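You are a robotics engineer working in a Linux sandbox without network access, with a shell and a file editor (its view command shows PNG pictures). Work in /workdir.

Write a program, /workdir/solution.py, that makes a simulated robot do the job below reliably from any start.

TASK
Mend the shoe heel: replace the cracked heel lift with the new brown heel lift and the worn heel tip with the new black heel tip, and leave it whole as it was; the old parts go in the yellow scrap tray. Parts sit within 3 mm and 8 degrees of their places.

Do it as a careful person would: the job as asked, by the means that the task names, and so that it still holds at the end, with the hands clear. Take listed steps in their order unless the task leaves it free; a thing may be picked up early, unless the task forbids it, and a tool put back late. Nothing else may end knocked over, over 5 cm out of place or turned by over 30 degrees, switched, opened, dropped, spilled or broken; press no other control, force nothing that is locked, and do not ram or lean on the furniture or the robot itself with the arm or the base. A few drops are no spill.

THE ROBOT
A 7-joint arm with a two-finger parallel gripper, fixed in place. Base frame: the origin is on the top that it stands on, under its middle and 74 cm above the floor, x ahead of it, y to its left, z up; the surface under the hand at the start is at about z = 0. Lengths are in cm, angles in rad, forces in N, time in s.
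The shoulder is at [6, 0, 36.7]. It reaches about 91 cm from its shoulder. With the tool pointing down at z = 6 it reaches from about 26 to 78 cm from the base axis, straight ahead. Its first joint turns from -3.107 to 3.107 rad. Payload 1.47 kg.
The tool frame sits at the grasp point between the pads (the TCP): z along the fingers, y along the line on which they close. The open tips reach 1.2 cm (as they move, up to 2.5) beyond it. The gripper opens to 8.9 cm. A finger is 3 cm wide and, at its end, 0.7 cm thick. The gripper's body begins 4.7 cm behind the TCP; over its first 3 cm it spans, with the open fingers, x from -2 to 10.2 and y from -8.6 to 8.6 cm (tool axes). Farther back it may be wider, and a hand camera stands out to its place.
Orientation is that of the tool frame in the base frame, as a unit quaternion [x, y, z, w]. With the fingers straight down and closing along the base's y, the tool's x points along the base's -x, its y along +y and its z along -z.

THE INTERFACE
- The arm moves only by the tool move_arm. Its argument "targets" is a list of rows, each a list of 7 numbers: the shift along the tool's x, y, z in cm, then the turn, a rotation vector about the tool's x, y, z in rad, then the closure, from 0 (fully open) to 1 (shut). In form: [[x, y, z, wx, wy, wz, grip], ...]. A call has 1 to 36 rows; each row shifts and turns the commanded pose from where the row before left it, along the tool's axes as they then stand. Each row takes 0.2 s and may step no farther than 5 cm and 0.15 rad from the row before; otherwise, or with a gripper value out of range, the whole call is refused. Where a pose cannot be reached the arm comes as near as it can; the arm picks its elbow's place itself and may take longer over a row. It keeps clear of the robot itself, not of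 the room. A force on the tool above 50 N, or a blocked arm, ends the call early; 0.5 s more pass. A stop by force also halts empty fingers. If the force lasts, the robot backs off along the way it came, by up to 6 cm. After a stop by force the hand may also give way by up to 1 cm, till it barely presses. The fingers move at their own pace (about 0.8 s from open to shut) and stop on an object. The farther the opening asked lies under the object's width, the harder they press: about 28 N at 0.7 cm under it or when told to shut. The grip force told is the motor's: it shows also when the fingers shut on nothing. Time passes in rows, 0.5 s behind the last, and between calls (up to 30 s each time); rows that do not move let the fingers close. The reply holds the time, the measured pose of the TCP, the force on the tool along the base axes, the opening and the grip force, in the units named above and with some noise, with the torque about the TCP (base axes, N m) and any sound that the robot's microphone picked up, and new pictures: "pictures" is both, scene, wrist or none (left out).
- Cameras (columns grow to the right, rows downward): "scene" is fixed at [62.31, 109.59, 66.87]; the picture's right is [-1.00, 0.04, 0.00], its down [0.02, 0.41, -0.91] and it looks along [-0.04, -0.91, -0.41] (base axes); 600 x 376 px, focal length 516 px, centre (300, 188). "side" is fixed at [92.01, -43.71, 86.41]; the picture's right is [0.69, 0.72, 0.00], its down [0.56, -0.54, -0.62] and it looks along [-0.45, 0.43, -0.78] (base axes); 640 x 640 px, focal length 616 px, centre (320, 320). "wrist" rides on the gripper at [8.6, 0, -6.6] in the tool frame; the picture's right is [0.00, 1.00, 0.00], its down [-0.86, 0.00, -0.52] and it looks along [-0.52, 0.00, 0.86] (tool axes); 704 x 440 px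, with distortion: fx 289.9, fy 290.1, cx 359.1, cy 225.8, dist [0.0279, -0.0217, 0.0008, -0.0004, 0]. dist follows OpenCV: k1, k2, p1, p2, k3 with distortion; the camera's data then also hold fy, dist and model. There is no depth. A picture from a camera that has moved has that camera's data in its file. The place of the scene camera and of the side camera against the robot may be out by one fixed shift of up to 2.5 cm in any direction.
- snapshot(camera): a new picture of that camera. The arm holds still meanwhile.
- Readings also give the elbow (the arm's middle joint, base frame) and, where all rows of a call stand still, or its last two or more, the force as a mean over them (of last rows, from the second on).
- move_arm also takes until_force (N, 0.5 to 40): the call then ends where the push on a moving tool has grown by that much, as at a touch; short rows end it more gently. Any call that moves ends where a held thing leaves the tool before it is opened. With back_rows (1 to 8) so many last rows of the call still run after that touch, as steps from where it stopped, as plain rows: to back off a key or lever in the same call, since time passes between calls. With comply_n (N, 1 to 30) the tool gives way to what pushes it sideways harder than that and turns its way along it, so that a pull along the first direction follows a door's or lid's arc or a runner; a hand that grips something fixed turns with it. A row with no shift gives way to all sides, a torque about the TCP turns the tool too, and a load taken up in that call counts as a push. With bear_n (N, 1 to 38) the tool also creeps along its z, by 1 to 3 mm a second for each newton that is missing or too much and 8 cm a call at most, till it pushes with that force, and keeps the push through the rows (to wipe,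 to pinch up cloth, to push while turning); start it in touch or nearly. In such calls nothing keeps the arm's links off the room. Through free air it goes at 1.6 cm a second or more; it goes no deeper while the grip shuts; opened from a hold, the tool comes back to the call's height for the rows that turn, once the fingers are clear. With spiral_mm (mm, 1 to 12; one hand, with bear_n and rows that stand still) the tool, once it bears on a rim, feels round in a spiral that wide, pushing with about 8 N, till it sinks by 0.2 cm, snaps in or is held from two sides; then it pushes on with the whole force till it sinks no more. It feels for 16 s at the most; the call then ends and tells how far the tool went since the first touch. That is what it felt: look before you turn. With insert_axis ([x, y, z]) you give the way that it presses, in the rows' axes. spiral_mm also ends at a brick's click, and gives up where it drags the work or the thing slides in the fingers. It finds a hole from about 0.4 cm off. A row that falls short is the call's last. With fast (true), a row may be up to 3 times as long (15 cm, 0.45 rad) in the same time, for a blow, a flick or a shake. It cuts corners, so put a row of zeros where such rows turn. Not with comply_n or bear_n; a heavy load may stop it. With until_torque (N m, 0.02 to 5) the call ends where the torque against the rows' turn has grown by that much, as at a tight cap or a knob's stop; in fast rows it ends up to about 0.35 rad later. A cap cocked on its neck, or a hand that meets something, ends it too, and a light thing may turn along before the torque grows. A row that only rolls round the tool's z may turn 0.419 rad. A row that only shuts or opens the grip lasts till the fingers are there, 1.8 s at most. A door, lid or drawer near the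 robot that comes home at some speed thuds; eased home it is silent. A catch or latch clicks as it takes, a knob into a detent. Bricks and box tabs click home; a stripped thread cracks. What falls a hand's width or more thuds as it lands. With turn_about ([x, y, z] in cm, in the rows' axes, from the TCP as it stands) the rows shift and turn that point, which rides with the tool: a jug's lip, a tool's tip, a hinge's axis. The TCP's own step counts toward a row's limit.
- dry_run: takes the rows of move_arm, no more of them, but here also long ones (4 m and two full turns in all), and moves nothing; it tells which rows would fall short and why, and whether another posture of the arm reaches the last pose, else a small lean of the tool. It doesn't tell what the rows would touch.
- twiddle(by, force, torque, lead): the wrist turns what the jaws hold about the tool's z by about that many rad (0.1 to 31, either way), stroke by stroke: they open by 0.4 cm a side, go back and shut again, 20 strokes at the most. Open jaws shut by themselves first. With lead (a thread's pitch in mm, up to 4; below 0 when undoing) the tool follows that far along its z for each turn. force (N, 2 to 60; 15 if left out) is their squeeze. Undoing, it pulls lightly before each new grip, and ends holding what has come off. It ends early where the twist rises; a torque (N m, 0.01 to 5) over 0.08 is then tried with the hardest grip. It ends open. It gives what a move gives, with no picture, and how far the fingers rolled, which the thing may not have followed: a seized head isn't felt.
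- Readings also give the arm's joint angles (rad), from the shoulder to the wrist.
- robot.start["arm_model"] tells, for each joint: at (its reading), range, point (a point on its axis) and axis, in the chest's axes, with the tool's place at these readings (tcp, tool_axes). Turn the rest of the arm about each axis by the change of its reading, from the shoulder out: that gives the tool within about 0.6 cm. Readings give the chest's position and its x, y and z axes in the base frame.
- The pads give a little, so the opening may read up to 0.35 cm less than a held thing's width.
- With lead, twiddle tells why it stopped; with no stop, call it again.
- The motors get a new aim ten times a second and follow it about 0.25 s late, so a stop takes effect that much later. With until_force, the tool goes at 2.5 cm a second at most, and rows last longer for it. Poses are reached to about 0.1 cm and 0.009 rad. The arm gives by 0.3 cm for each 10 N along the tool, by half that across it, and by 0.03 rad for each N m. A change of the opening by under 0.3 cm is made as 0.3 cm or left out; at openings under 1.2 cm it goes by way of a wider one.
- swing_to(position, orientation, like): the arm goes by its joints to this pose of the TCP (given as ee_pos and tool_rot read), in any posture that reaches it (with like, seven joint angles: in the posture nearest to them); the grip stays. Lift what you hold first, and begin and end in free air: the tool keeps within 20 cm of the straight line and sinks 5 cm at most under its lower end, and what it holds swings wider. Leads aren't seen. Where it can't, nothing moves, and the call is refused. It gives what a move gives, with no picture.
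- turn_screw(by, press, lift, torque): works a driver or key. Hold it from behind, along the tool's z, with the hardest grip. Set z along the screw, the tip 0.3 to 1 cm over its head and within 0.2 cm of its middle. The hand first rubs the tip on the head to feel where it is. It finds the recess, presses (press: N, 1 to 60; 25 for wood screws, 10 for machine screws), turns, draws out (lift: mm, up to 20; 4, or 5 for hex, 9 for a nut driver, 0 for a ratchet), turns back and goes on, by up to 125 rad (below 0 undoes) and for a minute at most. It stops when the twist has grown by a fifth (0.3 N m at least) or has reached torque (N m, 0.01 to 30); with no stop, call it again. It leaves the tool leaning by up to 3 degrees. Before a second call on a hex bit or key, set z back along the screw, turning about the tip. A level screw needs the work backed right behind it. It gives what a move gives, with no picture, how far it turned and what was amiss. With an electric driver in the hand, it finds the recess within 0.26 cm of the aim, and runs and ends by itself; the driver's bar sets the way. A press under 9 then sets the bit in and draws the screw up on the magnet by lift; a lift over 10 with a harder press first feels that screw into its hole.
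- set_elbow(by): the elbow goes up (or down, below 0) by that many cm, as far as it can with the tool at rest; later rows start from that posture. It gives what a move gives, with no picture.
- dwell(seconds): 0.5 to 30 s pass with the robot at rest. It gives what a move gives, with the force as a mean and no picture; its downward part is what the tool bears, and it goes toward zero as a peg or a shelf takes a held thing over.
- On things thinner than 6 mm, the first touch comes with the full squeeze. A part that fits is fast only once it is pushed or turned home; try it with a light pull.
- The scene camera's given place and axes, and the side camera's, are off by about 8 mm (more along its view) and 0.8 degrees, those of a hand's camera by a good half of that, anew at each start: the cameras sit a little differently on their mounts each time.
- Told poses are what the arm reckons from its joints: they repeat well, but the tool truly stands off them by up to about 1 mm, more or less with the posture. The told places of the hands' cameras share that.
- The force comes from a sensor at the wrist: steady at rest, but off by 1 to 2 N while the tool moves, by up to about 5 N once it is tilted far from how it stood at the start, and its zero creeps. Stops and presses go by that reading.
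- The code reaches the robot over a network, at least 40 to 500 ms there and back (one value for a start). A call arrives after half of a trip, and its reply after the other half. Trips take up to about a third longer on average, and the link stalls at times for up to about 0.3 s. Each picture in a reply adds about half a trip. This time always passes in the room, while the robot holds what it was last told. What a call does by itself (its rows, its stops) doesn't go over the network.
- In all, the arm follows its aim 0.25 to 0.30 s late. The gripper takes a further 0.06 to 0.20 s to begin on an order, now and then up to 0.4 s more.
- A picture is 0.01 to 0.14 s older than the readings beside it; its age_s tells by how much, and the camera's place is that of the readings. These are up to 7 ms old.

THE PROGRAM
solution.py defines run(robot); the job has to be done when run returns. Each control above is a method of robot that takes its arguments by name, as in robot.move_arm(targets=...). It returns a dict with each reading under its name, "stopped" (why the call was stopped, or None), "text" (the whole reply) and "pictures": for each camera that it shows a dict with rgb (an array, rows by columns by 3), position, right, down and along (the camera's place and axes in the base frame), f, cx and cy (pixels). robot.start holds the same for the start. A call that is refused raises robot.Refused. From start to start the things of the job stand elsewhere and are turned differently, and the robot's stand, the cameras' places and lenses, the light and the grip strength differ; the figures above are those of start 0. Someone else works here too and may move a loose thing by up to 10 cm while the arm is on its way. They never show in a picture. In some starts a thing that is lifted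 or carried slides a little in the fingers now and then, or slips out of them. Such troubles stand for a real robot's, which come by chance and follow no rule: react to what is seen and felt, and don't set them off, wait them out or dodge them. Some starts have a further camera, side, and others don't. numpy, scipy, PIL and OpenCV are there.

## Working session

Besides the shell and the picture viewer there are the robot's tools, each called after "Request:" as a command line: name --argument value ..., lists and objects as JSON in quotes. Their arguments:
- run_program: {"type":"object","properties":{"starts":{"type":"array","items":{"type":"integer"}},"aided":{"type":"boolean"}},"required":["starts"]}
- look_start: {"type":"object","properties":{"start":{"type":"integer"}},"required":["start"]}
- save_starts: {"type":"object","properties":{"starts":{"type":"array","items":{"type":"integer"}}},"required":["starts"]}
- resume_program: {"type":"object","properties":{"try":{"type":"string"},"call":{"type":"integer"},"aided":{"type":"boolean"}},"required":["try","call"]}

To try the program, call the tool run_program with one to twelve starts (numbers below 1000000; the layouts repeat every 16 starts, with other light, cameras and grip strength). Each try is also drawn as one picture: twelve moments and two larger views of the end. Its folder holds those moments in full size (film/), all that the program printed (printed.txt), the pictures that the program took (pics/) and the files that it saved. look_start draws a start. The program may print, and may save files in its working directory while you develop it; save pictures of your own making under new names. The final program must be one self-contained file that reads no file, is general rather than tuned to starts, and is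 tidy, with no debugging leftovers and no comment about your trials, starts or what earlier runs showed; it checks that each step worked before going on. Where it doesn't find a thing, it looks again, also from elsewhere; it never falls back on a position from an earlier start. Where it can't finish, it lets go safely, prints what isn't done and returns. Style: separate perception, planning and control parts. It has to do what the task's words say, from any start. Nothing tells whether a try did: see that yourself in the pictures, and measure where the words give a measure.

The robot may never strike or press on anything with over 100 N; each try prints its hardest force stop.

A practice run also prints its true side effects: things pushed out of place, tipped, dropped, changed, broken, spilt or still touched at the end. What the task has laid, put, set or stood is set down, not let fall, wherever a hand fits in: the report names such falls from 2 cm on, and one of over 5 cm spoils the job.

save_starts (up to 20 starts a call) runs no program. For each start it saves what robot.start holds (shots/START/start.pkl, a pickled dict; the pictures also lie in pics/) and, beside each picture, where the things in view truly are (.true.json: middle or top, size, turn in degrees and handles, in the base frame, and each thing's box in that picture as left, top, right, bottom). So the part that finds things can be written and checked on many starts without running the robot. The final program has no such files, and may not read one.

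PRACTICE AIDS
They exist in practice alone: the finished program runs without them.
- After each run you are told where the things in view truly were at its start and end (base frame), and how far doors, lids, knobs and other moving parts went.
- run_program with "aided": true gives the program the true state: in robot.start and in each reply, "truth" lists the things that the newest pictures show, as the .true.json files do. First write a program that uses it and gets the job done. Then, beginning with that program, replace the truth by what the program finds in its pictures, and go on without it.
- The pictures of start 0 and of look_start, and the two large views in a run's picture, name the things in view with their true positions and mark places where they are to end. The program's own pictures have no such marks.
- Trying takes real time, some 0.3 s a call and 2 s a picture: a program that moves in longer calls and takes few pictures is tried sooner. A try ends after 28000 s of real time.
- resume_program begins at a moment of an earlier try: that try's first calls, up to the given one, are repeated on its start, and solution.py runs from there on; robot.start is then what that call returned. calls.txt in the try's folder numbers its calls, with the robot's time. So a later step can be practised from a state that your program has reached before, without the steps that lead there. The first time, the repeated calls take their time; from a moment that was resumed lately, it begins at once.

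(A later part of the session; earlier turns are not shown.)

```bash
cd /workdir; wc -l src/*.py; cat src/p1_base.py src/p2_see.py
```

```text
  134 src/p1_base.py
  180 src/p2_see.py
  272 src/p3_fit.py
   68 src/p4_room.py
  210 src/p5_plan.py
  143 src/p6_arm.py
  347 src/p7_job.py
 1354 total
"""Mend a shoe heel: renew its cracked lift and its worn tip, and scrap the old parts.

The heel is a stack on two pins. The worn tip, the sound cream lift and the cracked lift come
off in turn; the brown lift, the cream lift and the black tip go on, and the tip is pressed home.

Sections: shapes, perception, planning, control, and the job that ties them together.
Lengths are in cm, angles in rad and forces in N. A pose on a level surface is [x, y, yaw].
"""
from dataclasses import dataclass
from itertools import combinations, product

import cv2
import numpy as np
from scipy.optimize import least_squares
from scipy.spatial import cKDTree
from scipy.spatial.transform import Rotation

# ==================================================================================================
# Shapes
# ==================================================================================================

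UP = np.array([0.0, 0.0, 1.0])
SHOULDER = np.array([6.0, 0.0, 36.7])
FULL_OPENING = 8.9

THICKNESS = 0.9                 # of every lift and tip
HOLE_PLACES = (-1.3, 1.1)       # along a lift, from its middle
HOLE_RADIUS = 0.27
HEEL_TOP = 13.2                 # of the whole heel, over the table
TRAY_HALF = np.array([6.5, 8.5])
TRAY_FLOOR = 0.4
TRAY_RIM = 2.5

# The upturned shoe, with x from the heel's middle towards its back: x, half width, top, underside.
SHOE = np.array([(-22.2, 0.1, 12.4, 11.0), (-21.0, 1.3, 12.5, 10.5), (-19.0, 2.7, 12.7, 9.8),
                 (-16.0, 3.8, 12.9, 9.0), (-13.0, 4.15, 12.9, 8.2), (-10.0, 3.9, 12.6, 7.5),
                 (-7.0, 3.2, 11.3, 6.0), (-4.0, 2.9, 10.2, 4.5), (0.0, 2.9, 9.6, 3.2),
                 (1.5, 2.5, 9.6, 3.2), (2.9, 0.3, 9.6, 3.2)])
STRAP_X = -10.2
PLATE = (-13.0, 1.0, 4.75, 0.6)  # the foot of the shoe's stand: x from, x to, half width, height


class Stuck(Exception):
    """The job cannot go on."""


def wrap(angle):
    return (angle + np.pi) % (2 * np.pi) - np.pi


def heading(yaw):
    return np.array([np.cos(yaw), np.sin(yaw), 0.0])


def bearing(point):
    """Direction of a point as seen from the shoulder."""
    return np.arctan2(point[1] - SHOULDER[1], point[0] - SHOULDER[0])


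def about_z(yaw):
    c, s = np.cos(yaw), np.sin(yaw)
    return np.array([[c, -s, 0.0], [s, c, 0.0], [0.0, 0.0, 1.0]])


def tool_axes(yaw, lean=0.0):
    """Fingers down with the camera towards yaw; a positive lean swings the fingers that way."""
    down = about_z(yaw) @ np.diag([1.0, -1.0, -1.0])
    return down @ Rotation.from_rotvec([0.0, lean, 0.0]).as_matrix()


def at_height(pose, z):
    return np.array([pose[0], pose[1], z])


def place(points, pose):
    """Points given in the axes of a level pose, in the base frame."""
    return np.asarray(points, float) @ about_z(pose[2]).T + at_height(pose, 0.0)


def unplace(points, pose):
    return (np.asarray(points, float) - at_height(pose, 0.0)) @ about_z(pose[2])


def level_grid(centre, half, step, z):
    """A square of level points; rows run along y and columns along x."""
    ticks = np.arange(-round(half / step), round(half / step) + 1) * step
    x, y = np.meshgrid(centre[0] + ticks, centre[1] + ticks)
    return np.stack([x, y, np.full_like(x, z)], axis=-1)


def finger_reach(opening):
    """How far the fingertips stand beyond the TCP."""
    return float(np.interp(opening, (0.0, 1.5, 2.7, 4.4, 4.9, 5.8, 7.1, 8.9),
                           (2.46, 2.53, 2.52, 2.39, 2.35, 2.18, 1.87, 1.26)))


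def shoe_profile(x):
    """Half width, top and underside of the shoe at x."""
    return [np.interp(x, SHOE[:, 0], SHOE[:, k], left=0.0, right=0.0) for k in (1, 2, 3)]


def on_plate(point, heel):
    x, y, _ = unplace(at_height(point, 0.0), heel)
    return PLATE[0] < x < PLATE[1] and abs(y) < PLATE[2]


class Part:
    """A D-shaped lift or tip. Its x axis points to the round end; `level` is its place in the heel,
    counted down from the tip."""

    def __init__(self, name, length, width, level, dark=True):
        self.name, self.length, self.width, self.level, self.dark = name, length, width, level, dark
        self.has_holes = level > 0
        radius = width / 2
        hub = length / 2 - radius
        corner = 0.955 * radius
        turn = np.linspace(-np.pi / 2, np.pi / 2, 25)
        along = np.linspace(-length / 2 + 0.25, hub - 0.3, 8)
        side = np.interp(along, (-length / 2, hub), (corner, radius))
        across = np.linspace(-corner + 0.25, corner - 0.25, 15)
        taper = np.arctan2(radius - corner, hub + length / 2)
        x = np.r_[hub + radius * np.cos(turn), along, along, np.full(15, -length / 2)]
        y = np.r_[radius * np.sin(turn), side, -side, across]
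        self.outline = np.c_[x, y, np.zeros_like(x)]
        self.facing = np.r_[turn, np.full(8, np.pi / 2 + taper), np.full(8, -np.pi / 2 - taper),
                            np.full(15, np.pi)]


WORN = Part("worn heel tip", 4.8, 4.65, 0)
BLACK = Part("black heel tip", 4.8, 4.65, 0)
CREAM = Part("cream heel lift", 5.0, 4.84, 1, dark=False)
CRACKED = Part("cracked heel lift", 5.2, 5.0, 2, dark=False)
BROWN = Part("brown heel lift", 5.2, 5.0, 2)


# ==================================================================================================
# Perception
# ==================================================================================================

class View:
    """A picture and its camera. `mount` corrects the camera's told place (shift, then turn, in its
    own axes); all views of the hand camera share one such array."""

    def __init__(self, picture, mount=None):
        self.rgb = np.asarray(picture["rgb"])
        self.mount = np.zeros(6) if mount is None else mount
        self.told_origin = np.array(picture["position"], float)
        self.told_axes = np.column_stack([picture["right"], picture["down"], picture["along"]])
        self.focal = np.array([picture["f"], picture.get("fy", picture["f"])], float)
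        self.centre = np.array([picture["cx"], picture["cy"]], float)
        self.distortion = np.array(picture.get("dist", np.zeros(5)), float)
        self.smooth = cv2.GaussianBlur(self.rgb.astype(np.float32), (0, 0), 0.8)
        self.log = np.log(self.smooth + 4.0)
        red, green, blue = np.moveaxis(self.log, -1, 0)
        self.colour = np.stack([(red + green + blue) / 3, red - green, green - blue], axis=-1)
        self.clear = np.zeros(self.rgb.shape[:2], np.uint8)
        self.clear[2:-2, 2:-2] = 1

    def camera(self, mount=None):
        mount = self.mount if mount is None else mount
        return (self.told_origin + self.told_axes @ mount[:3],
                self.told_axes @ Rotation.from_rotvec(mount[3:]).as_matrix())

    @property
    def origin(self):
        return self.camera()[0]

    def project(self, points, mount=None):
        origin, axes = self.camera(mount)
        local = (points - origin) @ axes
        depth = np.maximum(local[..., 2], 0.01)
        x, y = local[..., 0] / depth, local[..., 1] / depth
        k1, k2, p1, p2, k3 = self.distortion
        r2 = np.minimum(x * x + y * y, 2.6)
        radial = 1 + r2 * (k1 + r2 * (k2 + r2 * k3))
        bent = np.stack([x * radial + 2 * p1 * x * y + p2 * (r2 + 2 * x * x),
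                         y * radial + 2 * p2 * x * y + p1 * (r2 + 2 * y * y)], axis=-1)
        return np.clip(bent * self.focal + self.centre, -5000, 5000)

    def rays(self, pixels):
        matrix = np.array([[self.focal[0], 0, self.centre[0]], [0, self.focal[1], self.centre[1]],
                           [0, 0, 1]])
        flat = cv2.undistortPoints(np.array(pixels, float).reshape(-1, 1, 2), matrix, self.distortion)
        rays = np.c_[flat[:, 0], np.ones(len(flat))] @ self.camera()[1].T
        return rays / np.linalg.norm(rays, axis=1, keepdims=True)

    def read(self, image, pixels):
        """Values of an image of this view at the pixels, and whether each pixel is in clear sight."""
        shape = pixels.shape[:-1]
        where = pixels.astype(np.float32).reshape(shape[0], -1, 2)
        values = cv2.remap(image, where, None, cv2.INTER_LINEAR, borderMode=cv2.BORDER_REPLICATE)
        seen = cv2.remap(self.clear, where, None, cv2.INTER_NEAREST)
        return values.reshape(shape + image.shape[2:]), seen.reshape(shape) > 0

    def colour_at(self, points):
        """Log brightness, redness and yellowness at points of the room, and which are in sight."""
        return self.read(self.colour, self.project(points))

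    def hide(self, points):
        """Marks what lies behind the convex hull of the points as out of sight."""
        hull = cv2.convexHull(np.round(self.project(points)).astype(np.int32))
        cv2.fillConvexPoly(self.clear, hull, 0)

    def hide_fingers(self, tcp, axes, opening, margin):
        reach, inner = finger_reach(opening), opening / 2
        finger = [(1.5, inner, reach), (1.5, inner + 0.75, reach), (1.5, inner + 1.35, reach - 1.0),
                  (1.5, inner + 1.7, -2.3), (1.5, inner, -2.3)]
        link = [(1.5, inner, -1.2), (1.5, inner + 2.0, -1.8), (1.3, 8.7, -5.4), (1.5, 1.5, -5.0)]
        for corners in (np.array(finger), np.array(link)):
            grown = corners + margin * np.sign(corners - corners.mean(axis=0) * (0, 1, 1))
            for side in (1, -1):
                self.hide(np.r_[grown * (1, side, 1), grown * (-1, side, 1)] @ axes.T + tcp)


def best_match(evidence, grid, template, yaws):
    """The pose at which a template, given as weights over its own x and y, best fits a map, and the
    share of its full score that it gets there."""
    step = grid[0, 1, 0] - grid[0, 0, 0]
    patch = level_grid((0.0, 0.0), 25.0, step, 0.0)
    best = (-np.inf, None)
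    for yaw in yaws:
        local = patch @ about_z(yaw)
        kernel = template(local[..., 0], local[..., 1]).astype(np.float32)
        score = cv2.filter2D(evidence, -1, kernel / np.abs(kernel).sum(), borderType=cv2.BORDER_CONSTANT)
        row, column = np.unravel_index(score.argmax(), score.shape)
        if score[row, column] > best[0]:
            best = (float(score[row, column]), np.array([*grid[row, column, :2], yaw]))
    return best[1], best[0]


def colour_map(views, grid, likeness):
    """Mean over the views of a colour's likeness (-1 to 1) on a grid; 0 where no view sees it."""
    total, count = np.zeros(grid.shape[:2]), np.zeros(grid.shape[:2])
    for view in views:
        colour, seen = view.colour_at(grid)
        total += np.where(seen, likeness(colour), 0.0)
        count += seen
    return (total / np.maximum(count, 1)).astype(np.float32)


def ramp(value, low, high):
    return np.clip((value - low) / (high - low), 0.0, 1.0)


def tray_hints(view):
    """Places on the table where a picture shows something like the yellow tray, best first."""
    colour = view.colour - np.median(view.colour, axis=(0, 1))
    yellow = (colour[..., 2] > 0.55) & (colour[..., 1] < 0.45 * colour[..., 2]) & (colour[..., 0] > -0.9)
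    _, _, stats, middles = cv2.connectedComponentsWithStats(yellow.astype(np.uint8))
    hints = []
    for pixels, middle in zip(stats[1:, cv2.CC_STAT_AREA], middles[1:]):
        ray = view.rays([middle])[0]
        if ray[2] > -0.1:
            continue
        distance = (TRAY_RIM / 2 - view.origin[2]) / ray[2]
        point = view.origin + distance * ray
        area = pixels * (distance / view.focal[0]) ** 2 / -ray[2]
        if 40 < area < 700 and 20 < np.hypot(*point[:2]) < 85:
            hints.append((abs(np.log(area / 260)), point))
    return [point for _, point in sorted(hints, key=lambda hint: hint[0])]


def table_colour(views, centre):
    """The most common colour of the level surface round a point."""
    grid = level_grid(centre, 20.0, 0.5, 0.0)
    colours = np.concatenate([colour[seen] for colour, seen in (v.colour_at(grid) for v in views)])
    counts, red, yellow = np.histogram2d(colours[:, 1], colours[:, 2], bins=60, range=[(-0.6, 0.6)] * 2)
    row, column = np.unravel_index(counts.argmax(), counts.shape)
    near = np.hypot(colours[:, 1] - red[row] - 0.01, colours[:, 2] - yellow[column] - 0.01) < 0.04
    return np.median(colours[near], axis=0)


def find_tray(views, table, centre, radius):
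    """Pose of the tray, with x along its short side, or None."""
    def likeness(colour):
        tint = colour - table
        return 2 * ramp(tint[..., 2] - 0.8 * np.abs(tint[..., 1]), 0.12, 0.24) - 1

    def template(x, y):
        outside = np.maximum(np.abs(x) - TRAY_HALF[0], np.abs(y) - TRAY_HALF[1]) - 0.3
        return np.where(outside < 0, 1.0, -1.0) * (np.abs(outside) < 2.5)

    grid = level_grid(centre, radius + 12.0, 0.5, TRAY_RIM / 2)
    pose, _ = best_match(colour_map(views, grid, likeness), grid, template, np.radians(np.arange(0, 180, 6)))
    grid = level_grid(pose, 15.0, 0.25, TRAY_RIM / 2)
    yaws = pose[2] + np.radians(np.arange(-6, 7, 1.5))
    pose, score = best_match(colour_map(views, grid, likeness), grid, template, yaws)
    return (pose if score > 0.45 else None), score


def find_shoe(views, table, centre, radius):
    """Rough pose of the heel, from the tan sole that lies level in front of it, or None."""
    def likeness(colour):
        tint = colour - table
        off = np.hypot((tint[..., 1] - 0.21) / 0.13, (tint[..., 2] - 0.28) / 0.17)
        return 2 * ramp(off, 1.3, 0.8) * ramp(tint[..., 0], -0.85, -0.55) - 1

    def template(x, y):
        outside = np.abs(y) - shoe_profile(x)[0]
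        outside = np.maximum(outside, np.maximum(SHOE[0, 0] - x, x - SHOE[-1, 0]))
        weight = np.where(outside < 0, 1.0, -0.7 * (outside < 2.0) * (x < -6.0))
        weight[(outside < 0) & (np.abs(x - STRAP_X) < 0.4)] = -1.0
        weight[(outside < 0) & (x > -3.5)] = 0.0
        weight[np.hypot(x, y) < 2.2] = -1.0
        return weight

    height = HEEL_TOP - 0.7
    grid = level_grid(centre, radius + 22.0, 0.6, height)
    pose, _ = best_match(colour_map(views, grid, likeness), grid, template, np.radians(np.arange(0, 360, 5)))
    grid = level_grid(pose, 27.0, 0.3, height)
    yaws = pose[2] + np.radians(np.arange(-5, 6, 1.25))
    pose, score = best_match(colour_map(views, grid, likeness), grid, template, yaws)
    return (pose if score > 0.4 else None), score
```

```bash
cd /workdir; cat src/p3_fit.py src/p4_room.py
```

```text
def edge_field(view, grid):
    """Colour edges of a view on a level grid: their strength (0 to 1) times the cos and sin of twice
    their normal's direction, the brightness slope along x and y, and where the grid is in sight."""
    step = grid[0, 1, 0] - grid[0, 0, 0]
    image, seen = view.read(view.log, view.project(grid))
    image = cv2.GaussianBlur(image, (0, 0), max(0.1 / step, 0.6))
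    dy, dx = np.gradient(image, step, axis=(0, 1))
    xx, yy, xy = (dx * dx).mean(axis=-1), (dy * dy).mean(axis=-1), (dx * dy).mean(axis=-1)
    size = np.sqrt(xx + yy) + 1e-6
    weight = seen / (size * (size + 0.25))
    return weight * (xx - yy), weight * 2 * xy, dx.sum(axis=-1), dy.sum(axis=-1), seen


def find_outlines(views, part, foot, centre, half, yaws=None, step=0.15, count=1):
    """The level poses, with their scores and the best first, at which the part's silhouette lies on
    edges in the views. The part's underside is at the height `foot`."""
    bins = 36
    margin = int(np.ceil(3.8 / step))
    low = level_grid(centre, half + margin * step, step, foot)
    evidence = np.zeros((bins,) + low.shape[:2], np.float32)
    weight = np.zeros_like(evidence)
    for view in views:
        bottom, top = edge_field(view, low), edge_field(view, low + THICKNESS * UP)
        towards = (view.origin - low).astype(np.float32)
        for k in range(bins):
            angle = 2 * np.pi * k / bins
            side_shows = part.dark & (towards @ heading(angle).astype(np.float32) > 0)
            cos, sin, dx, dy, seen = (np.where(side_shows, b, t) for b, t in zip(bottom, top))
            aligned = cos * np.cos(2 * angle) + sin * np.sin(2 * angle)
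            against = part.dark & (dx * np.cos(angle) + dy * np.sin(angle) < 0)
            evidence[k] += np.where(against, 0.25 * aligned, aligned)
            weight[k] += seen
    evidence /= np.maximum(weight, 1)

    size = low.shape[0] - 2 * margin
    best, best_yaw = np.full((size, size), -1.0, np.float32), np.zeros((size, size))
    for yaw in np.radians(np.arange(0, 360, 7.5)) if yaws is None else yaws:
        cells = np.round(part.outline @ about_z(yaw).T / step).astype(int) + margin
        kinds = np.round((part.facing + yaw) * bins / (2 * np.pi)).astype(int) % bins
        score = sum(evidence[k, r:r + size, c:c + size] for k, (c, r, _) in zip(kinds, cells)) / len(cells)
        best_yaw[score > best] = yaw
        best = np.maximum(best, score)

    found = []
    for _ in range(count):
        row, column = np.unravel_index(best.argmax(), best.shape)
        found.append((np.array([*low[row + margin, column + margin, :2], best_yaw[row, column]]),
                      float(best[row, column])))
        cv2.circle(best, (int(column), int(row)), int(2.5 / step), -1.0, -1)
    return found


@dataclass
class Fit:
    """Where a part is: the middle of its underside, its axes, and how well the pictures agree."""
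    foot: np.ndarray
    axes: np.ndarray
    support: float = 0.0        # share of the outline in sight that lies on an edge
    in_sight: float = 0.0       # share of the outline that is in sight

    @property
    def pose(self):
        return np.array([self.foot[0], self.foot[1], np.arctan2(self.axes[1, 0], self.axes[0, 0])])

    @property
    def tilt(self):
        return float(np.arccos(np.clip(self.axes[2, 2], -1, 1)))

    def carry(self, points):
        return np.asarray(points, float) @ self.axes.T + self.foot


def level_fit(pose, foot):
    return Fit(at_height(pose, foot), about_z(pose[2]))


class Outline:
    """A part's predicted outline in one view, and the edges that the picture has across it."""

    def __init__(self, view, part, fit, mount, span, holes):
        self.view = view
        self.points, normals = part.outline.copy(), np.array([heading(a) for a in part.facing])
        eye = (view.camera(mount)[0] - fit.foot) @ fit.axes
        side_shows = part.dark & (((eye - self.points) * normals).sum(axis=1) > 0)
        self.points[~side_shows, 2] = THICKNESS
        ring = np.array([heading(a) for a in np.arange(8) * np.pi / 4])
        for x in HOLE_PLACES if holes else ():
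            self.points = np.r_[self.points, HOLE_RADIUS * ring + (x, 0.0, THICKNESS)]
            normals = np.r_[normals, ring]
        dark_inside = part.dark | (np.arange(len(normals)) >= len(part.outline))

        self.pixels = view.project(fit.carry(self.points), mount)
        ahead, outside = (view.project(fit.carry(self.points + 0.05 * way), mount) - self.pixels
                          for way in (np.cross(UP, normals), normals))
        along = ahead / np.linalg.norm(ahead, axis=1, keepdims=True)
        outside -= along * (outside * along).sum(axis=1, keepdims=True)
        self.across = outside / np.linalg.norm(outside, axis=1, keepdims=True)

        steps = int(max(span * np.linalg.norm(outside, axis=1).max() / 0.05, 2.0) * 2) + 1
        offsets = np.arange(-steps - 1, steps + 2) / 2
        line = self.pixels[:, None] + offsets[:, None] * self.across[:, None]
        profile = sum(view.read(view.smooth, line + k * along[:, None])[0] for k in (-1.4, 0.0, 1.4)) / 3
        change = profile[:, 2:] - profile[:, :-2]
        self.offsets = offsets[1:-1]
        self.slope = np.linalg.norm(change, axis=-1)
        self.strength = self.slope / (profile[:, 1:-1].mean(axis=-1) + 30)
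        self.strength[dark_inside[:, None] & (change.sum(axis=-1) < 0)] *= 0.2
        self.in_sight = view.read(view.smooth, line[:, steps - 3:steps + 6])[1].all(axis=1)

    def shifts(self, fit, mount):
        """How far outward, in pixels, each point moves if the part and the camera stand like this."""
        return ((self.view.project(fit.carry(self.points), mount) - self.pixels) * self.across).sum(axis=1)

    def agreement(self, shifts):
        """For each row of shifts, the summed edge strength that the outline would then lie on."""
        columns = np.clip(np.round(2 * (shifts - self.offsets[0])).astype(int), 0, len(self.offsets) - 1)
        return np.sqrt(self.strength)[np.arange(len(self.points)), columns] @ self.in_sight

    def edges(self):
        """The offset of the best edge near each point, and whether there is one."""
        inner, offsets = self.slope[:, 1:-1], self.offsets[1:-1]
        peaks = (inner >= self.slope[:, :-2]) & (inner > self.slope[:, 2:])
        merit = peaks * self.strength[:, 1:-1] / (1 + (offsets / 1.5) ** 2)
        rows, pick = np.arange(len(inner)), merit.argmax(axis=1)
        before, at, after = (self.slope[rows, pick + k] for k in range(3))
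        offset = offsets[pick] + 0.25 * (before - after) / np.minimum(before - 2 * at + after, -1e-6)
        found = self.in_sight & peaks[rows, pick] & (self.strength[rows, pick + 1] > 0.035)
        return np.where(found, offset, 0.0), found


def settle(views, part, guess, depth, holes):
    """The level pose near a guess at which the part's outline agrees best with the views' edges."""
    heights = np.linspace(-2 * depth, 2 * depth, 2 * int(depth / 0.08) + 1) if depth > 0.08 else [0.0]
    sideways = np.linspace(-0.36, 0.36, 13)
    trials = np.array(list(product(sideways, sideways, heights, np.linspace(-0.1, 0.1, 9))))

    def moved(change):
        return Fit(guess.foot + change[:3], about_z(change[3]) @ guess.axes)

    score = 0.0
    for view in views:
        outline = Outline(view, part, guess, None, 0.8, holes)
        score += outline.agreement(trials @ [outline.shifts(moved(0.01 * e), None) / 0.01 for e in np.eye(4)])
    return moved(trials[np.argmax(score * (1 - 0.01 * (trials[:, 2] / depth) ** 2))])


def fit_part(views, part, guess, depth, holes=False, tilt=0.0, mount_error=np.zeros(6), sightings=None):
    """Fits the part's outline to the edges in the views. `depth`, `tilt` and `mount_error` tell how
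    far off the guess's height and tilt and the hand camera's told place may be; the latter is then
    corrected too. `sightings` are fits to the single views, to begin from where these disagree."""
    spread = np.r_[1.0, 1.0, depth, tilt, tilt, 0.2, mount_error]
    free = spread > 0
    mount = views[0].mount

    def unpack(values):
        change = np.zeros(12)
        change[free] = values * spread[free]
        fit = Fit(guess.foot + change[:3], Rotation.from_rotvec(change[3:6]).as_matrix() @ guess.axes)
        return fit, mount + change[6:]

    def misses(values):
        fit, trial = unpack(values)
        return np.concatenate([outline.shifts(fit, trial) for outline in outlines]) - offsets

    values = np.zeros(free.sum())
    starts, trial = sightings or [settle(views, part, guess, depth, holes)] * len(views), mount
    for softness in ((1000.0, 2.0, 1.0), (1.0, 0.7), (0.7, 0.5)):
        outlines = [Outline(view, part, start, trial, 0.1, holes) for view, start in zip(views, starts)]
        offsets, found = map(np.concatenate, zip(*(outline.edges() for outline in outlines)))
        for soft in softness:
            weights = found / np.sqrt(1 + (misses(values) / soft) ** 2)
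            values = least_squares(lambda v: np.r_[weights * misses(v), v], values, method="lm").x
        fit, trial = unpack(values)
        starts = [fit] * len(views)
    in_sight = np.concatenate([outline.in_sight for outline in outlines])
    fit.support = float((found & (np.abs(misses(values)) < 1.0)).sum() / max(in_sight.sum(), 1))
    fit.in_sight = float(in_sight.mean())
    mount[:] = trial
    return fit


def appearance(view, fit, table):
    """A part's top against the table: brightness, redness, yellowness, how much lighter the place of
    wear is, and how strongly the places of the holes stand out. None if it is not in sight."""
    face = level_grid((0.0, 0.0), 2.0, 0.1, THICKNESS).reshape(-1, 3)
    face = face[np.hypot(np.maximum(face[:, 0], 0.0), face[:, 1]) < 1.9]
    colour, seen = view.colour_at(fit.carry(face))
    if seen.mean() < 0.8:
        return None
    light = colour[:, 0]
    wear = np.median(light[np.hypot(face[:, 0] - 1.0, face[:, 1]) < 0.9]) - np.median(light[face[:, 0] < -0.6])
    holes = []
    for x in HOLE_PLACES:
        radius = np.hypot(face[:, 0] - x, face[:, 1])
        rim = np.median(light[(radius > 0.45) & (radius < 0.7)])
        holes.append(np.percentile(np.abs(light[radius < 0.3] - rim), 80))
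    return np.array([*(np.median(colour[seen], axis=0) - table), wear, np.mean(holes)])


def identify(views, fit, table):
    """Which part shows at a fitted place, or None."""
    looks = [look for look in (appearance(view, fit, table) for view in views) if look is not None]
    if not looks:
        return None
    light, red, yellow, wear, holes = np.median(looks, axis=0)
    if red > 0.15 and yellow < red + 0.02 and light < -0.25:
        return BROWN
    if abs(red) > 0.12 or abs(yellow) > 0.3:
        return None
    if wear > 0.3:
        return WORN
    if yellow > 0.02 and light > -0.55 and holes > 0.15:
        return CREAM
    if yellow < 0.02 and light < -0.05 and holes > 0.2:
        return CRACKED
    if yellow < 0.02 and light < -0.6:
        return BLACK
    return None


def find_parts(views, table, heel, centre, half):
    """The loose parts that lie level on the table or in the tray near a point, as {part: fit}."""
    step, foot = 0.2 if half > 15 else 0.15, 0.15
    candidates = [(score, shape, pose) for shape in (BROWN, CREAM)
                  for pose, score in find_outlines(views, shape, foot, centre, half + 1.5, step=step, count=6)
                  if np.abs(pose[:2] - centre[:2]).max() < half and score > (0.65 if on_plate(pose, heel) else 0.45)]
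    found = {}
    for _, shape, pose in sorted(candidates, key=lambda candidate: -candidate[0]):
        if any(np.hypot(*(fit.foot[:2] - pose[:2])) < 3.0 for fit in found.values()):
            continue
        fit = fit_part(views, shape, level_fit(pose, foot), 0.2)
        part = identify(views, fit, table)
        if part is not None and part not in found:
            fit = fit_part(views, part, level_fit(fit.pose, foot), 0.15, part.has_holes)
            if fit.support > 0.55:
                found[part] = fit
    return found


def find_heel_tip(view, rough):
    """The worn tip in one view from a camera whose place is not yet corrected, or None."""
    yaws = rough[2] + np.radians(np.arange(-15, 16, 3))
    trials = [(find_outlines([view], WORN, foot, rough, 3.0, yaws, step=0.1)[0], foot)
              for foot in HEEL_TOP - THICKNESS + np.linspace(-1.2, 1.2, 7)]
    (pose, score), foot = max(trials, key=lambda trial: trial[0][1])
    fit = fit_part([view], WORN, level_fit(pose, foot), 0.25)
    return fit if score > 0.55 and fit.support > 0.65 else None


def calibrate(views, sightings, top):
    """Corrects the hand camera's place from views of the worn tip, and gives the tip's fit."""
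    views[0].mount[:] = 0.0
    return fit_part(views, WORN, level_fit(sightings[0].pose, top - THICKNESS), 0.03,
                    mount_error=(0.3, 0.3, 0.4, 0.006, 0.006, 0.006), sightings=sightings)


def find_near(view, part, expected, half, holes):
    """The part in one view, at the height where it is expected and within `half` cm of that place."""
    yaws = expected.pose[2] + np.radians(np.arange(-18, 19, 3))
    pose, _ = find_outlines([view], part, expected.foot[2], expected.foot, half, yaws, step=0.08)[0]
    guesses = [Fit(expected.foot + ahead * expected.axes[:, 0], expected.axes) for ahead in (0.0, -0.6, 0.6)]
    fits = [fit_part([view], part, guess, 0.05, holes) for guess in guesses + [level_fit(pose, expected.foot[2])]]
    return max(fits, key=lambda fit: fit.support)


def hide_shoe(view, heel):
    for start, end in zip(SHOE[:-1], SHOE[1:]):
        view.hide(place([(x, side * (half + 0.2), z) for x, half, *heights in (start, end)
                         for side in (1, -1) for z in heights], heel))
    view.hide(place(np.r_[BROWN.outline + 9 * UP, BROWN.outline + HEEL_TOP * UP], heel))


def stereo_points(views):
    """Points of the room, triangulated from features that two views share."""
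    sift = cv2.SIFT_create(contrastThreshold=0.02)
    features = [sift.detectAndCompute(cv2.cvtColor(view.rgb, cv2.COLOR_RGB2GRAY), view.clear) for view in views]
    points = [np.zeros((0, 3))]
    for i, j in combinations(range(len(views)), 2):
        (keys_i, codes_i), (keys_j, codes_j) = features[i], features[j]
        base = views[j].origin - views[i].origin
        if min(len(keys_i), len(keys_j)) < 2 or np.linalg.norm(base) < 5:
            continue
        pairs = [first for first, second in cv2.BFMatcher().knnMatch(codes_i, codes_j, k=2)
                 if first.distance < 0.75 * second.distance]
        if not pairs:
            continue
        a = views[i].rays([keys_i[pair.queryIdx].pt for pair in pairs])
        b = views[j].rays([keys_j[pair.trainIdx].pt for pair in pairs])
        normal = np.cross(a, b)
        sine = np.maximum(np.linalg.norm(normal, axis=1), 1e-6)
        along_a = (np.cross(base, b) * normal).sum(axis=1) / sine ** 2
        along_b = (np.cross(base, a) * normal).sum(axis=1) / sine ** 2
        good = (np.abs(normal @ base) / sine < 0.3) & (sine > 0.05) & (np.minimum(along_a, along_b) > 10)
        points.append((views[i].origin + along_a[:, None] * a)[good])
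    return np.concatenate(points)


def find_board(views, heel):
    """Points that cover the largest flat thing standing on the table, such as the leaflet."""
    points = stereo_points(views)
    local = unplace(points, heel)
    on_shoe = (np.abs(local[:, 1]) < 6) & (np.abs(local[:, 0] + 10) < 15)
    points = points[(points[:, 2] > 2) & (points[:, 2] < 32) & ~on_shoe & (np.hypot(*points[:, :2].T) > 22)]
    best = np.zeros((0, 3))
    if len(points) >= 3:
        for a, b, c in points[np.random.default_rng(0).integers(len(points), size=(500, 3))]:
            normal = np.cross(b - a, c - a)
            size = np.linalg.norm(normal)
            if size > 10 and abs(normal[2]) < 0.85 * size:
                near = points[np.abs((points - a) @ normal) < 0.6 * size]
                best = max(best, near, key=len)
    if len(best) < 12:
        return np.zeros((0, 3))
    middle = np.median(best, axis=0)
    best = best[np.linalg.norm(best - middle, axis=1) < 30]
    normal = np.linalg.svd(best - best.mean(axis=0), full_matrices=False)[2][2]
    sideways = np.cross(UP, normal) / np.hypot(*normal[:2])
    upward = np.cross(normal, sideways)
    across, height = (best - middle) @ sideways, best[:, 2]
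    u, z = np.meshgrid(np.arange(across.min() - 3, across.max() + 3.5), np.arange(0, max(height.max() + 3, 27)))
    return middle + np.outer(u, sideways) + np.outer((z - middle[2]) / upward[2], upward)


def bare_table(views, table, centre):
    """A level grid round a point, and how far each of its points lies within bare table top."""
    step = 0.5
    grid = level_grid(centre, 40.0, step, 0.0)
    votes, count = np.zeros(grid.shape[:2]), np.zeros(grid.shape[:2])
    for view in views:
        colour, seen = view.colour_at(grid)
        tint = colour - table
        votes += seen & (np.hypot(tint[..., 1], tint[..., 2]) < 0.075) & (tint[..., 0] > -0.6)
        count += seen
    bare = ((votes >= 2) & (votes > 0.7 * count)).astype(np.uint8)
    _, labels = cv2.connectedComponents(bare)
    around = labels[(np.linalg.norm(grid - at_height(centre, 0.0), axis=-1) < 18) & (bare > 0)]
    joined = labels == (np.bincount(around).argmax() if len(around) else -1)
    return grid, step * cv2.distanceTransform(np.pad(joined, 1).astype(np.uint8), cv2.DIST_L2, 5)[1:-1, 1:-1]
```

```bash
cd /workdir; cat src/p5_plan.py src/p6_arm.py
```

```text
# ==================================================================================================
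# Planning
# ==================================================================================================

TRAVEL_HEIGHT = 19.0            # of the TCP: a held part clears the shoe
SURVEY_HEIGHT = 36.0
TIP_GAP = 0.15                  # between the fingertips and what the gripped part lies on
GRIP_SHIFT = 0.7                # the pads sit this far towards the flat end, on the straight sides


@dataclass
class Hand:
    """A pose of the tool, and the opening that goes with it."""
    tcp: np.ndarray
    yaw: float
    lean: float = 0.0
    opening: float = FULL_OPENING

    @property
    def axes(self):
        return tool_axes(self.yaw, self.lean)

    def backed(self, rise):
        """Drawn back along the fingers until it stands `rise` higher."""
        return Hand(self.tcp - self.axes[:, 2] * rise / np.cos(self.lean), self.yaw, self.lean, self.opening)

    def raised_to(self, z):
        return self.backed(z - self.tcp[2])

    def tip_height(self, opening):
        """Height of the fingertips' lowest corner."""
        return self.tcp[2] - finger_reach(opening) * np.cos(self.lean) - 1.5 * abs(np.sin(self.lean))


@dataclass
class Grip:
    """A held part: its fit in the tool's axes, and whether it is held the way it goes on the heel."""
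    part: Part
    foot: np.ndarray
    axes: np.ndarray
    square: bool

    @classmethod
    def of(cls, part, fit, tcp, axes, square):
        return cls(part, (fit.foot - tcp) @ axes, axes.T @ fit.axes, square)

    def fit(self, tcp, axes):
        return Fit(tcp + axes @ self.foot, axes @ self.axes)

    def hand_for(self, pose, foot, lean, opening):
        """The tool pose that brings the part to a level pose with its underside at `foot`."""
        yaw = pose[2] - self.fit(np.zeros(3), tool_axes(0.0, lean)).pose[2]
        return Hand(at_height(pose, foot) - tool_axes(yaw, lean) @ self.foot, yaw, lean, opening)


def shoe_points(heel):
    points = []
    for x in np.arange(SHOE[0, 0], SHOE[-1, 0], 0.5):
        half, top, under = shoe_profile(x)
        points += [(x, y, top) for y in np.linspace(-half, half, 9)]
        points += [(x, y, z) for y in (-half, half) for z in np.arange(under, top, 0.8)]
    points += [(x, y, z) for x, y, _ in BROWN.outline for z in np.linspace(10.0, HEEL_TOP, 5)]
    start, end, half, height = PLATE
    points += list(product(np.linspace(start, end, 29), np.linspace(-half, half, 20), [height]))
    points += [((start + end) / 2, 0.0, z) + 2.6 * heading(a) for a in np.arange(0, 6.2, 0.3) for z in range(1, 6)]
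    return place(points, heel)


def tray_points(tray):
    x, y = TRAY_HALF
    rim = [(u, side * y) for u in np.linspace(-x, x, 27) for side in (1, -1)]
    rim += [(side * x, v) for v in np.linspace(-y, y, 35) for side in (1, -1)]
    return place([(u, v, z) for u, v in rim for z in (1.0, TRAY_RIM)], tray)


def part_points(part, fit):
    return fit.carry(np.r_[part.outline, 0.5 * part.outline[::3]] + THICKNESS * UP)


def clearance(hand, obstacles):
    """Least gap between the obstacles (rows of x, y, z and margin) and the space that the gripper
    sweeps as it comes along its fingers to the pose."""
    inner, reach = hand.opening / 2, finger_reach(hand.opening - 1.2)
    # Boxes in the tool's axes, open to the back: x from, x to, |y| from, |y| to, front.
    boxes = np.array([(-1.5, 1.5, inner - 0.6, inner + 0.75, reach),
                      (-1.5, 1.5, inner - 0.6, inner + 1.35, reach - 1.0),
                      (-1.5, 1.5, -1.0, inner + 1.8, -1.5),
                      (-1.2, 1.2, -1.0, inner + 3.2, -3.0),
                      (-1.2, 1.2, -1.0, min(inner + 4.7, 8.7), -4.3),
                      (-2.4, 2.4, -1.0, 5.1, -4.6),
                      (-3.2, 3.2, -1.0, 5.1, -7.5),
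                      (-3.8, 3.8, -1.0, 5.1, -11.5),
                      (-5.7, 0.0, -1.6, 1.6, -7.9),
                      (7.2, 11.2, -1.4, 1.4, -6.3),
                      (0.0, 7.2, -1.4, 1.4, -8.5),
                      (-5.5, 5.5, -5.5, 5.5, -15.0),
                      (-12.0, 12.0, -12.0, 12.0, -20.0)], np.float32)[:, :, None]
    near = obstacles[np.hypot(*(obstacles[:, :2] - hand.tcp[:2]).T) < 16 + obstacles[:, 2] / 2]
    x, y, z = ((near[:, :3] - hand.tcp) @ hand.axes).T.astype(np.float32)
    y = np.abs(y)
    gaps = np.stack([np.maximum(boxes[:, 0] - x, x - boxes[:, 1]), np.maximum(boxes[:, 2] - y, y - boxes[:, 3]),
                     z - boxes[:, 4]])
    distance = np.sqrt((np.maximum(gaps, 0) ** 2).sum(axis=0)) + np.minimum(gaps.max(axis=0), 0)
    return float(np.min(distance - near[:, 3], initial=10.0))


def spare_reach(hand):
    """How much farther the arm could stretch at this pose."""
    fingers = hand.axes[:, 2]
    wrist = hand.tcp - 24.7 * fingers - SHOULDER
    outward = wrist - (wrist @ fingers) * fingers
    return 64.9 - np.linalg.norm(wrist - 7.6 * outward / np.linalg.norm(outward))


def reachable(hand):
    return (min(spare_reach(hand), spare_reach(hand.backed(4.0))) > 0.7 and np.hypot(*hand.tcp[:2]) > 28
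            and abs(wrap(bearing(hand.tcp) - hand.yaw)) < 2.95)


def within_reach(hand):
    """The pose itself, or the nearest one towards the shoulder or away from it that the arm reaches."""
    outward = heading(bearing(hand.tcp))
    hand = Hand(hand.tcp + outward * max(30.0 - np.hypot(*hand.tcp[:2]), 0.0), hand.yaw, hand.lean, hand.opening)
    while spare_reach(hand) < 1.5:
        hand.tcp = hand.tcp - 0.5 * outward
    return hand


def square_grasp(part, fit):
    """Across the part's width with the camera at its flat end: the grip that suits the heel."""
    yaw = fit.pose[2] + np.pi
    height = TIP_GAP + finger_reach(part.width)
    return Hand(fit.foot + GRIP_SHIFT * heading(yaw) + height * UP, yaw, 0.0, part.width + 1.2)


def other_grasps(part, fit):
    """Pinches from all round, upright and leaning, each with a cost for being less sure."""
    outline = part.outline @ fit.axes.T
    for turn, lean, slide in product(range(0, 360, 10), (0, 10, -10, 20, -20, 30, -30), (0.0, 0.5, -0.5)):
        yaw = fit.pose[2] + np.radians(turn)
        along, across = outline @ heading(yaw), outline @ heading(yaw + np.pi / 2)
        under_pads = across[np.abs(along - slide) < 2.0]
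        width = np.ptp(under_pads)
        pinch = fit.foot + slide * heading(yaw) + (under_pads.max() - width / 2) * heading(yaw + np.pi / 2)
        hand = Hand(pinch, yaw, np.radians(lean), width + 1.0)
        hand.tcp = pinch - hand.axes @ (-lean / 35, 0.0, finger_reach(width))
        hand.tcp[2] += fit.foot[2] + TIP_GAP - hand.tip_height(width)
        yield hand, 0.02 * abs(lean) + abs(slide) * (0.2 + abs(lean) / 60) + 0.3 * abs(np.sin(2 * np.radians(turn)))


def plan_grasp(part, fit, obstacles, want_square):
    """A grasp of a loose part and whether it is the square one; (None, False) if there is none."""
    square = square_grasp(part, fit)
    if reachable(square) and clearance(square, obstacles) > (0.25 if want_square else 0.8):
        return square, True
    rated = [(min(gap, 1.0) - cost, hand) for hand, cost in other_grasps(part, fit)
             if reachable(hand) and (gap := clearance(hand, obstacles)) > -0.1]
    return (max(rated, key=lambda entry: entry[0])[1] if rated else None), False


def plan_parking(grip, hand, bare, obstacles, heel):
    """The tool pose that lays the held part on bare table, where it can be gripped squarely again."""
    grid, depth = (array[::4, ::4] for array in bare)
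    spots, depth = grid[depth > 4.0], depth[depth > 4.0]
    room = cKDTree(obstacles[:, :2]).query(spots[:, :2])[0]
    radius = np.hypot(*spots[:, :2].T)
    merit = (np.minimum(depth, 9.0) + np.minimum(room, 10.0) - 0.12 * np.hypot(*(spots[:, :2] - heel[:2]).T)
             - 100 * ((radius < 35) | (radius > 70) | (room < 4.0)))
    rated = []
    for k in np.argsort(-merit)[:25]:
        for yaw in bearing(spots[k]) + np.radians(np.arange(45, 316, 45)):
            pose = np.array([*spots[k, :2], yaw])
            hands = grip.hand_for(pose, 0.0, hand.lean, hand.opening), square_grasp(grip.part, level_fit(pose, 0.0))
            if merit[k] > -50 and all(map(reachable, hands)):
                gap = min(clearance(h, obstacles) for h in hands)
                if gap > 0.5:
                    rated.append((merit[k] + min(gap, 4.0) - 0.3 * abs(wrap(hands[0].yaw - hand.yaw)), hands[0]))
    return max(rated, key=lambda entry: entry[0])[1] if rated else None


def plan_scrapping(grip, hand, tray, obstacles, contents):
    """The tool pose that lays the held part on the tray's floor, beside what lies there already."""
    rated = []
    for along, turn in product((-3.6, -1.8, 0.0, 1.8, 3.6), range(0, 360, 15)):
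        spot = place([0.0, along, 0.0], tray)
        target = grip.hand_for([*spot[:2], tray[2] + np.radians(turn)], TRAY_FLOOR, hand.lean, hand.opening)
        if reachable(target):
            apart = min([np.hypot(*(spot - fit.foot)[:2]) - 6.0 for fit in contents], default=abs(along) - 3.0)
            gap = clearance(target, obstacles)
            if gap > -0.2:
                rated.append((min(gap, 1.2) + min(apart, 0.6) - 0.05 * abs(wrap(target.yaw - hand.yaw)), target))
    return max(rated, key=lambda entry: entry[0])[1] if rated else None


def survey_poses(centre):
    """Two stereo pairs of views that look at a point of the table from opposite sides."""
    outward = bearing(centre)
    return [within_reach(Hand(at_height(centre, SURVEY_HEIGHT) + back * heading(yaw) + out * heading(outward), yaw))
            for yaw in (outward - np.pi / 2, outward + np.pi / 2) for back, out in ((10, -4), (2, 4))]


def viewing_pose(point, heel, height, turn=0.0):
    """Above a point of the table, with the camera on the side away from the shoe."""
    x = np.clip(unplace(at_height(point, 0.0), heel)[0], SHOE[0, 0] + 4, 0.0)
    away = at_height(point, 0.0) - place([x, 0.0, 0.0], heel)
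    outward = bearing(point)
    yaw = outward + np.clip(wrap(np.arctan2(away[1], away[0]) + turn - outward), -2.7, 2.7)
    return within_reach(Hand(at_height(point, height) + heading(yaw), yaw))


# ==================================================================================================
# Control
# ==================================================================================================

class Dropped(Exception):
    """The held part has left the fingers."""


class Arm:
    """Moves the tool through poses in the base frame, and notices when a held part is lost."""

    def __init__(self, robot):
        self.robot = robot
        self.mount = np.zeros(6)
        self.grip = None
        self._read(robot.start)
        self.aim, self.aim_axes = self.tcp.copy(), self.axes.copy()
        self.closure = float(np.clip(1 - self.opening / FULL_OPENING, 0, 1))

    def _read(self, reply):
        self.tcp = np.array(reply["ee_pos"], float)
        self.axes = Rotation.from_quat(reply["tool_rot"]).as_matrix()
        self.force = np.array(reply["wrist_force"], float)
        self.opening = float(reply["opening"])
        self.roll = float(reply["joint angles"][-1])
        self.stopped = reply.get("stopped")
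        self.heard = " ".join(line for line in reply.get("text", "").splitlines() if line.startswith("heard"))

    @property
    def hand(self):
        """The commanded pose."""
        closing, fingers = self.aim_axes[:, 1], self.aim_axes[:, 2]
        yaw = np.arctan2(closing[0], -closing[1])
        return Hand(self.aim.copy(), yaw, np.arctan2(fingers @ heading(yaw), -fingers[2]), self.opening)

    def _send(self, rows, guard=None):
        """Runs rows of shift and turn, and keeps track of the commanded pose."""
        start = self.aim.copy()
        options = {} if guard is None else {"until_force": float(guard)}
        self._read(self.robot.move_arm(targets=[[*map(float, row), self.closure] for row in rows], **options))
        for row in rows:
            self.aim = self.aim + self.aim_axes @ row[:3]
            self.aim_axes = self.aim_axes @ Rotation.from_rotvec(row[3:]).as_matrix()
        way = self.aim - start
        if self.stopped and "on the row" in self.stopped and way @ way > 1e-9:
            self.aim = start + way * ((self.tcp - start) @ way) / (way @ way)
        elif self.stopped:
            self.aim, self.aim_axes = self.tcp.copy(), self.axes.copy()
        if np.linalg.norm(self.force) < 2.5:
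            lag = self.tcp - self.aim
            self.aim += lag - np.clip(lag, -0.09, 0.09)
            lag = Rotation.from_matrix(self.axes @ self.aim_axes.T).as_rotvec()
            self.aim_axes = Rotation.from_rotvec(lag - np.clip(lag, -0.007, 0.007)).as_matrix() @ self.aim_axes
        if self.grip and (self.opening < self.held_width - 0.9 or "left the tool" in (self.stopped or "")):
            raise Dropped

    def move(self, target, step=3.0, guard=None):
        """Goes straight to a pose, turning the way that the last joint allows. False if stopped."""
        now = self.hand
        roll = self.roll + wrap(bearing(now.tcp) - now.yaw - self.roll)
        turn = wrap(bearing(target.tcp) - bearing(now.tcp)) - (wrap(bearing(target.tcp) - target.yaw) - roll)
        if abs(wrap(turn)) < 0.3:
            turn = wrap(turn)
        swing = np.hypot(turn, target.lean - now.lean)
        count = max(1, int(np.ceil(max(np.linalg.norm(target.tcp - now.tcp) / step, swing / 0.13) - 1e-6)))
        rows, axes = [], self.aim_axes
        for share in np.arange(1, count + 1) / count:
            ahead = tool_axes(now.yaw + share * turn, now.lean + share * (target.lean - now.lean))
            rows.append(np.r_[(target.tcp - now.tcp) @ axes / count, Rotation.from_matrix(axes.T @ ahead).as_rotvec()])
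            axes = ahead
        rows.append(np.zeros(6))
        for first in range(0, len(rows), 36):
            self._send(rows[first:first + 36], guard)
            if self.stopped:
                return False
        return True

    def shift(self, offset, step=3.0, guard=None):
        hand = self.hand
        return self.move(Hand(hand.tcp + offset, hand.yaw, hand.lean), step, guard)

    def rise(self, height=TRAVEL_HEIGHT):
        """Draws back along the fingers, if the tool is lower than the height."""
        if self.aim[2] < height - 0.3:
            self.move(self.hand.raised_to(height), step=2.0)

    def travel(self, target):
        """Goes over everything on the table to a pose, and comes down on it along the fingers,
        feeling for anything in the way. False if it did not get there."""
        self.rise()
        above = target if target.tcp[2] >= TRAVEL_HEIGHT else within_reach(target.raised_to(TRAVEL_HEIGHT))
        arrived = self.move(above) and (above is target or self.move(target, step=0.5, guard=7.0))
        return arrived and np.linalg.norm(self.tcp - target.tcp) < 0.35

    def lower(self, distance, guard):
        """Sinks gently until something is touched. False if nothing is within the distance."""
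        return not self.shift(-distance * UP, step=0.1, guard=guard)

    def open(self, width):
        self.grip = None
        self.closure = float(np.clip(1 - width / FULL_OPENING, 0, 1))
        self._send([np.zeros(6)] * 2)

    def shut(self):
        self.open(0.0)

    def hold(self, grip):
        self.grip, self.held_width = grip, self.opening

    def touch(self, point, yaw):
        """The height of a surface near a point, felt with the shut fingers; None if none is felt."""
        self.shut()
        reach = finger_reach(0.0)
        if not (self.travel(Hand(point + (reach + 1.2) * UP, yaw)) and self.lower(2.4, guard=3.0)):
            return None
        return self.tcp[2] - reach

    def strain(self, sign, limit, sound):
        """Pulls up (sign 1) or presses down (-1) harder step by step, giving way to side forces,
        until the sound is heard or the force falls away. False if the limit comes first."""
        start, peak = self.aim[2], 0.0
        while abs(self.aim[2] - start) < 3.5:
            load = -sign * self.force[2]
            if load > limit:
                return False
            if peak > 6.0 and load < 0.4 * peak or sign > 0 and load < 3.0 and self.tcp[2] - start > 0.7:
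                return True
            peak = max(peak, load)
            aside = np.clip(self.force / 60, -0.15, 0.15) * (np.abs(self.force) > 2.0) * (1, 1, 0)
            finished = self.shift(aside + sign * (0.2 if load < limit - 8 else 0.1) * UP)
            if sound in self.heard:
                return True
            if not finished:
                return False
        return False

    def look(self):
        """A picture from the hand camera, with the fingers marked as hiding what is behind them."""
        view = View(self.robot.snapshot(camera="wrist")["pictures"]["wrist"], self.mount)
        view.hide_fingers(self.tcp, self.axes, self.opening, 0.15 if self.mount.any() else 0.5)
        return view
```

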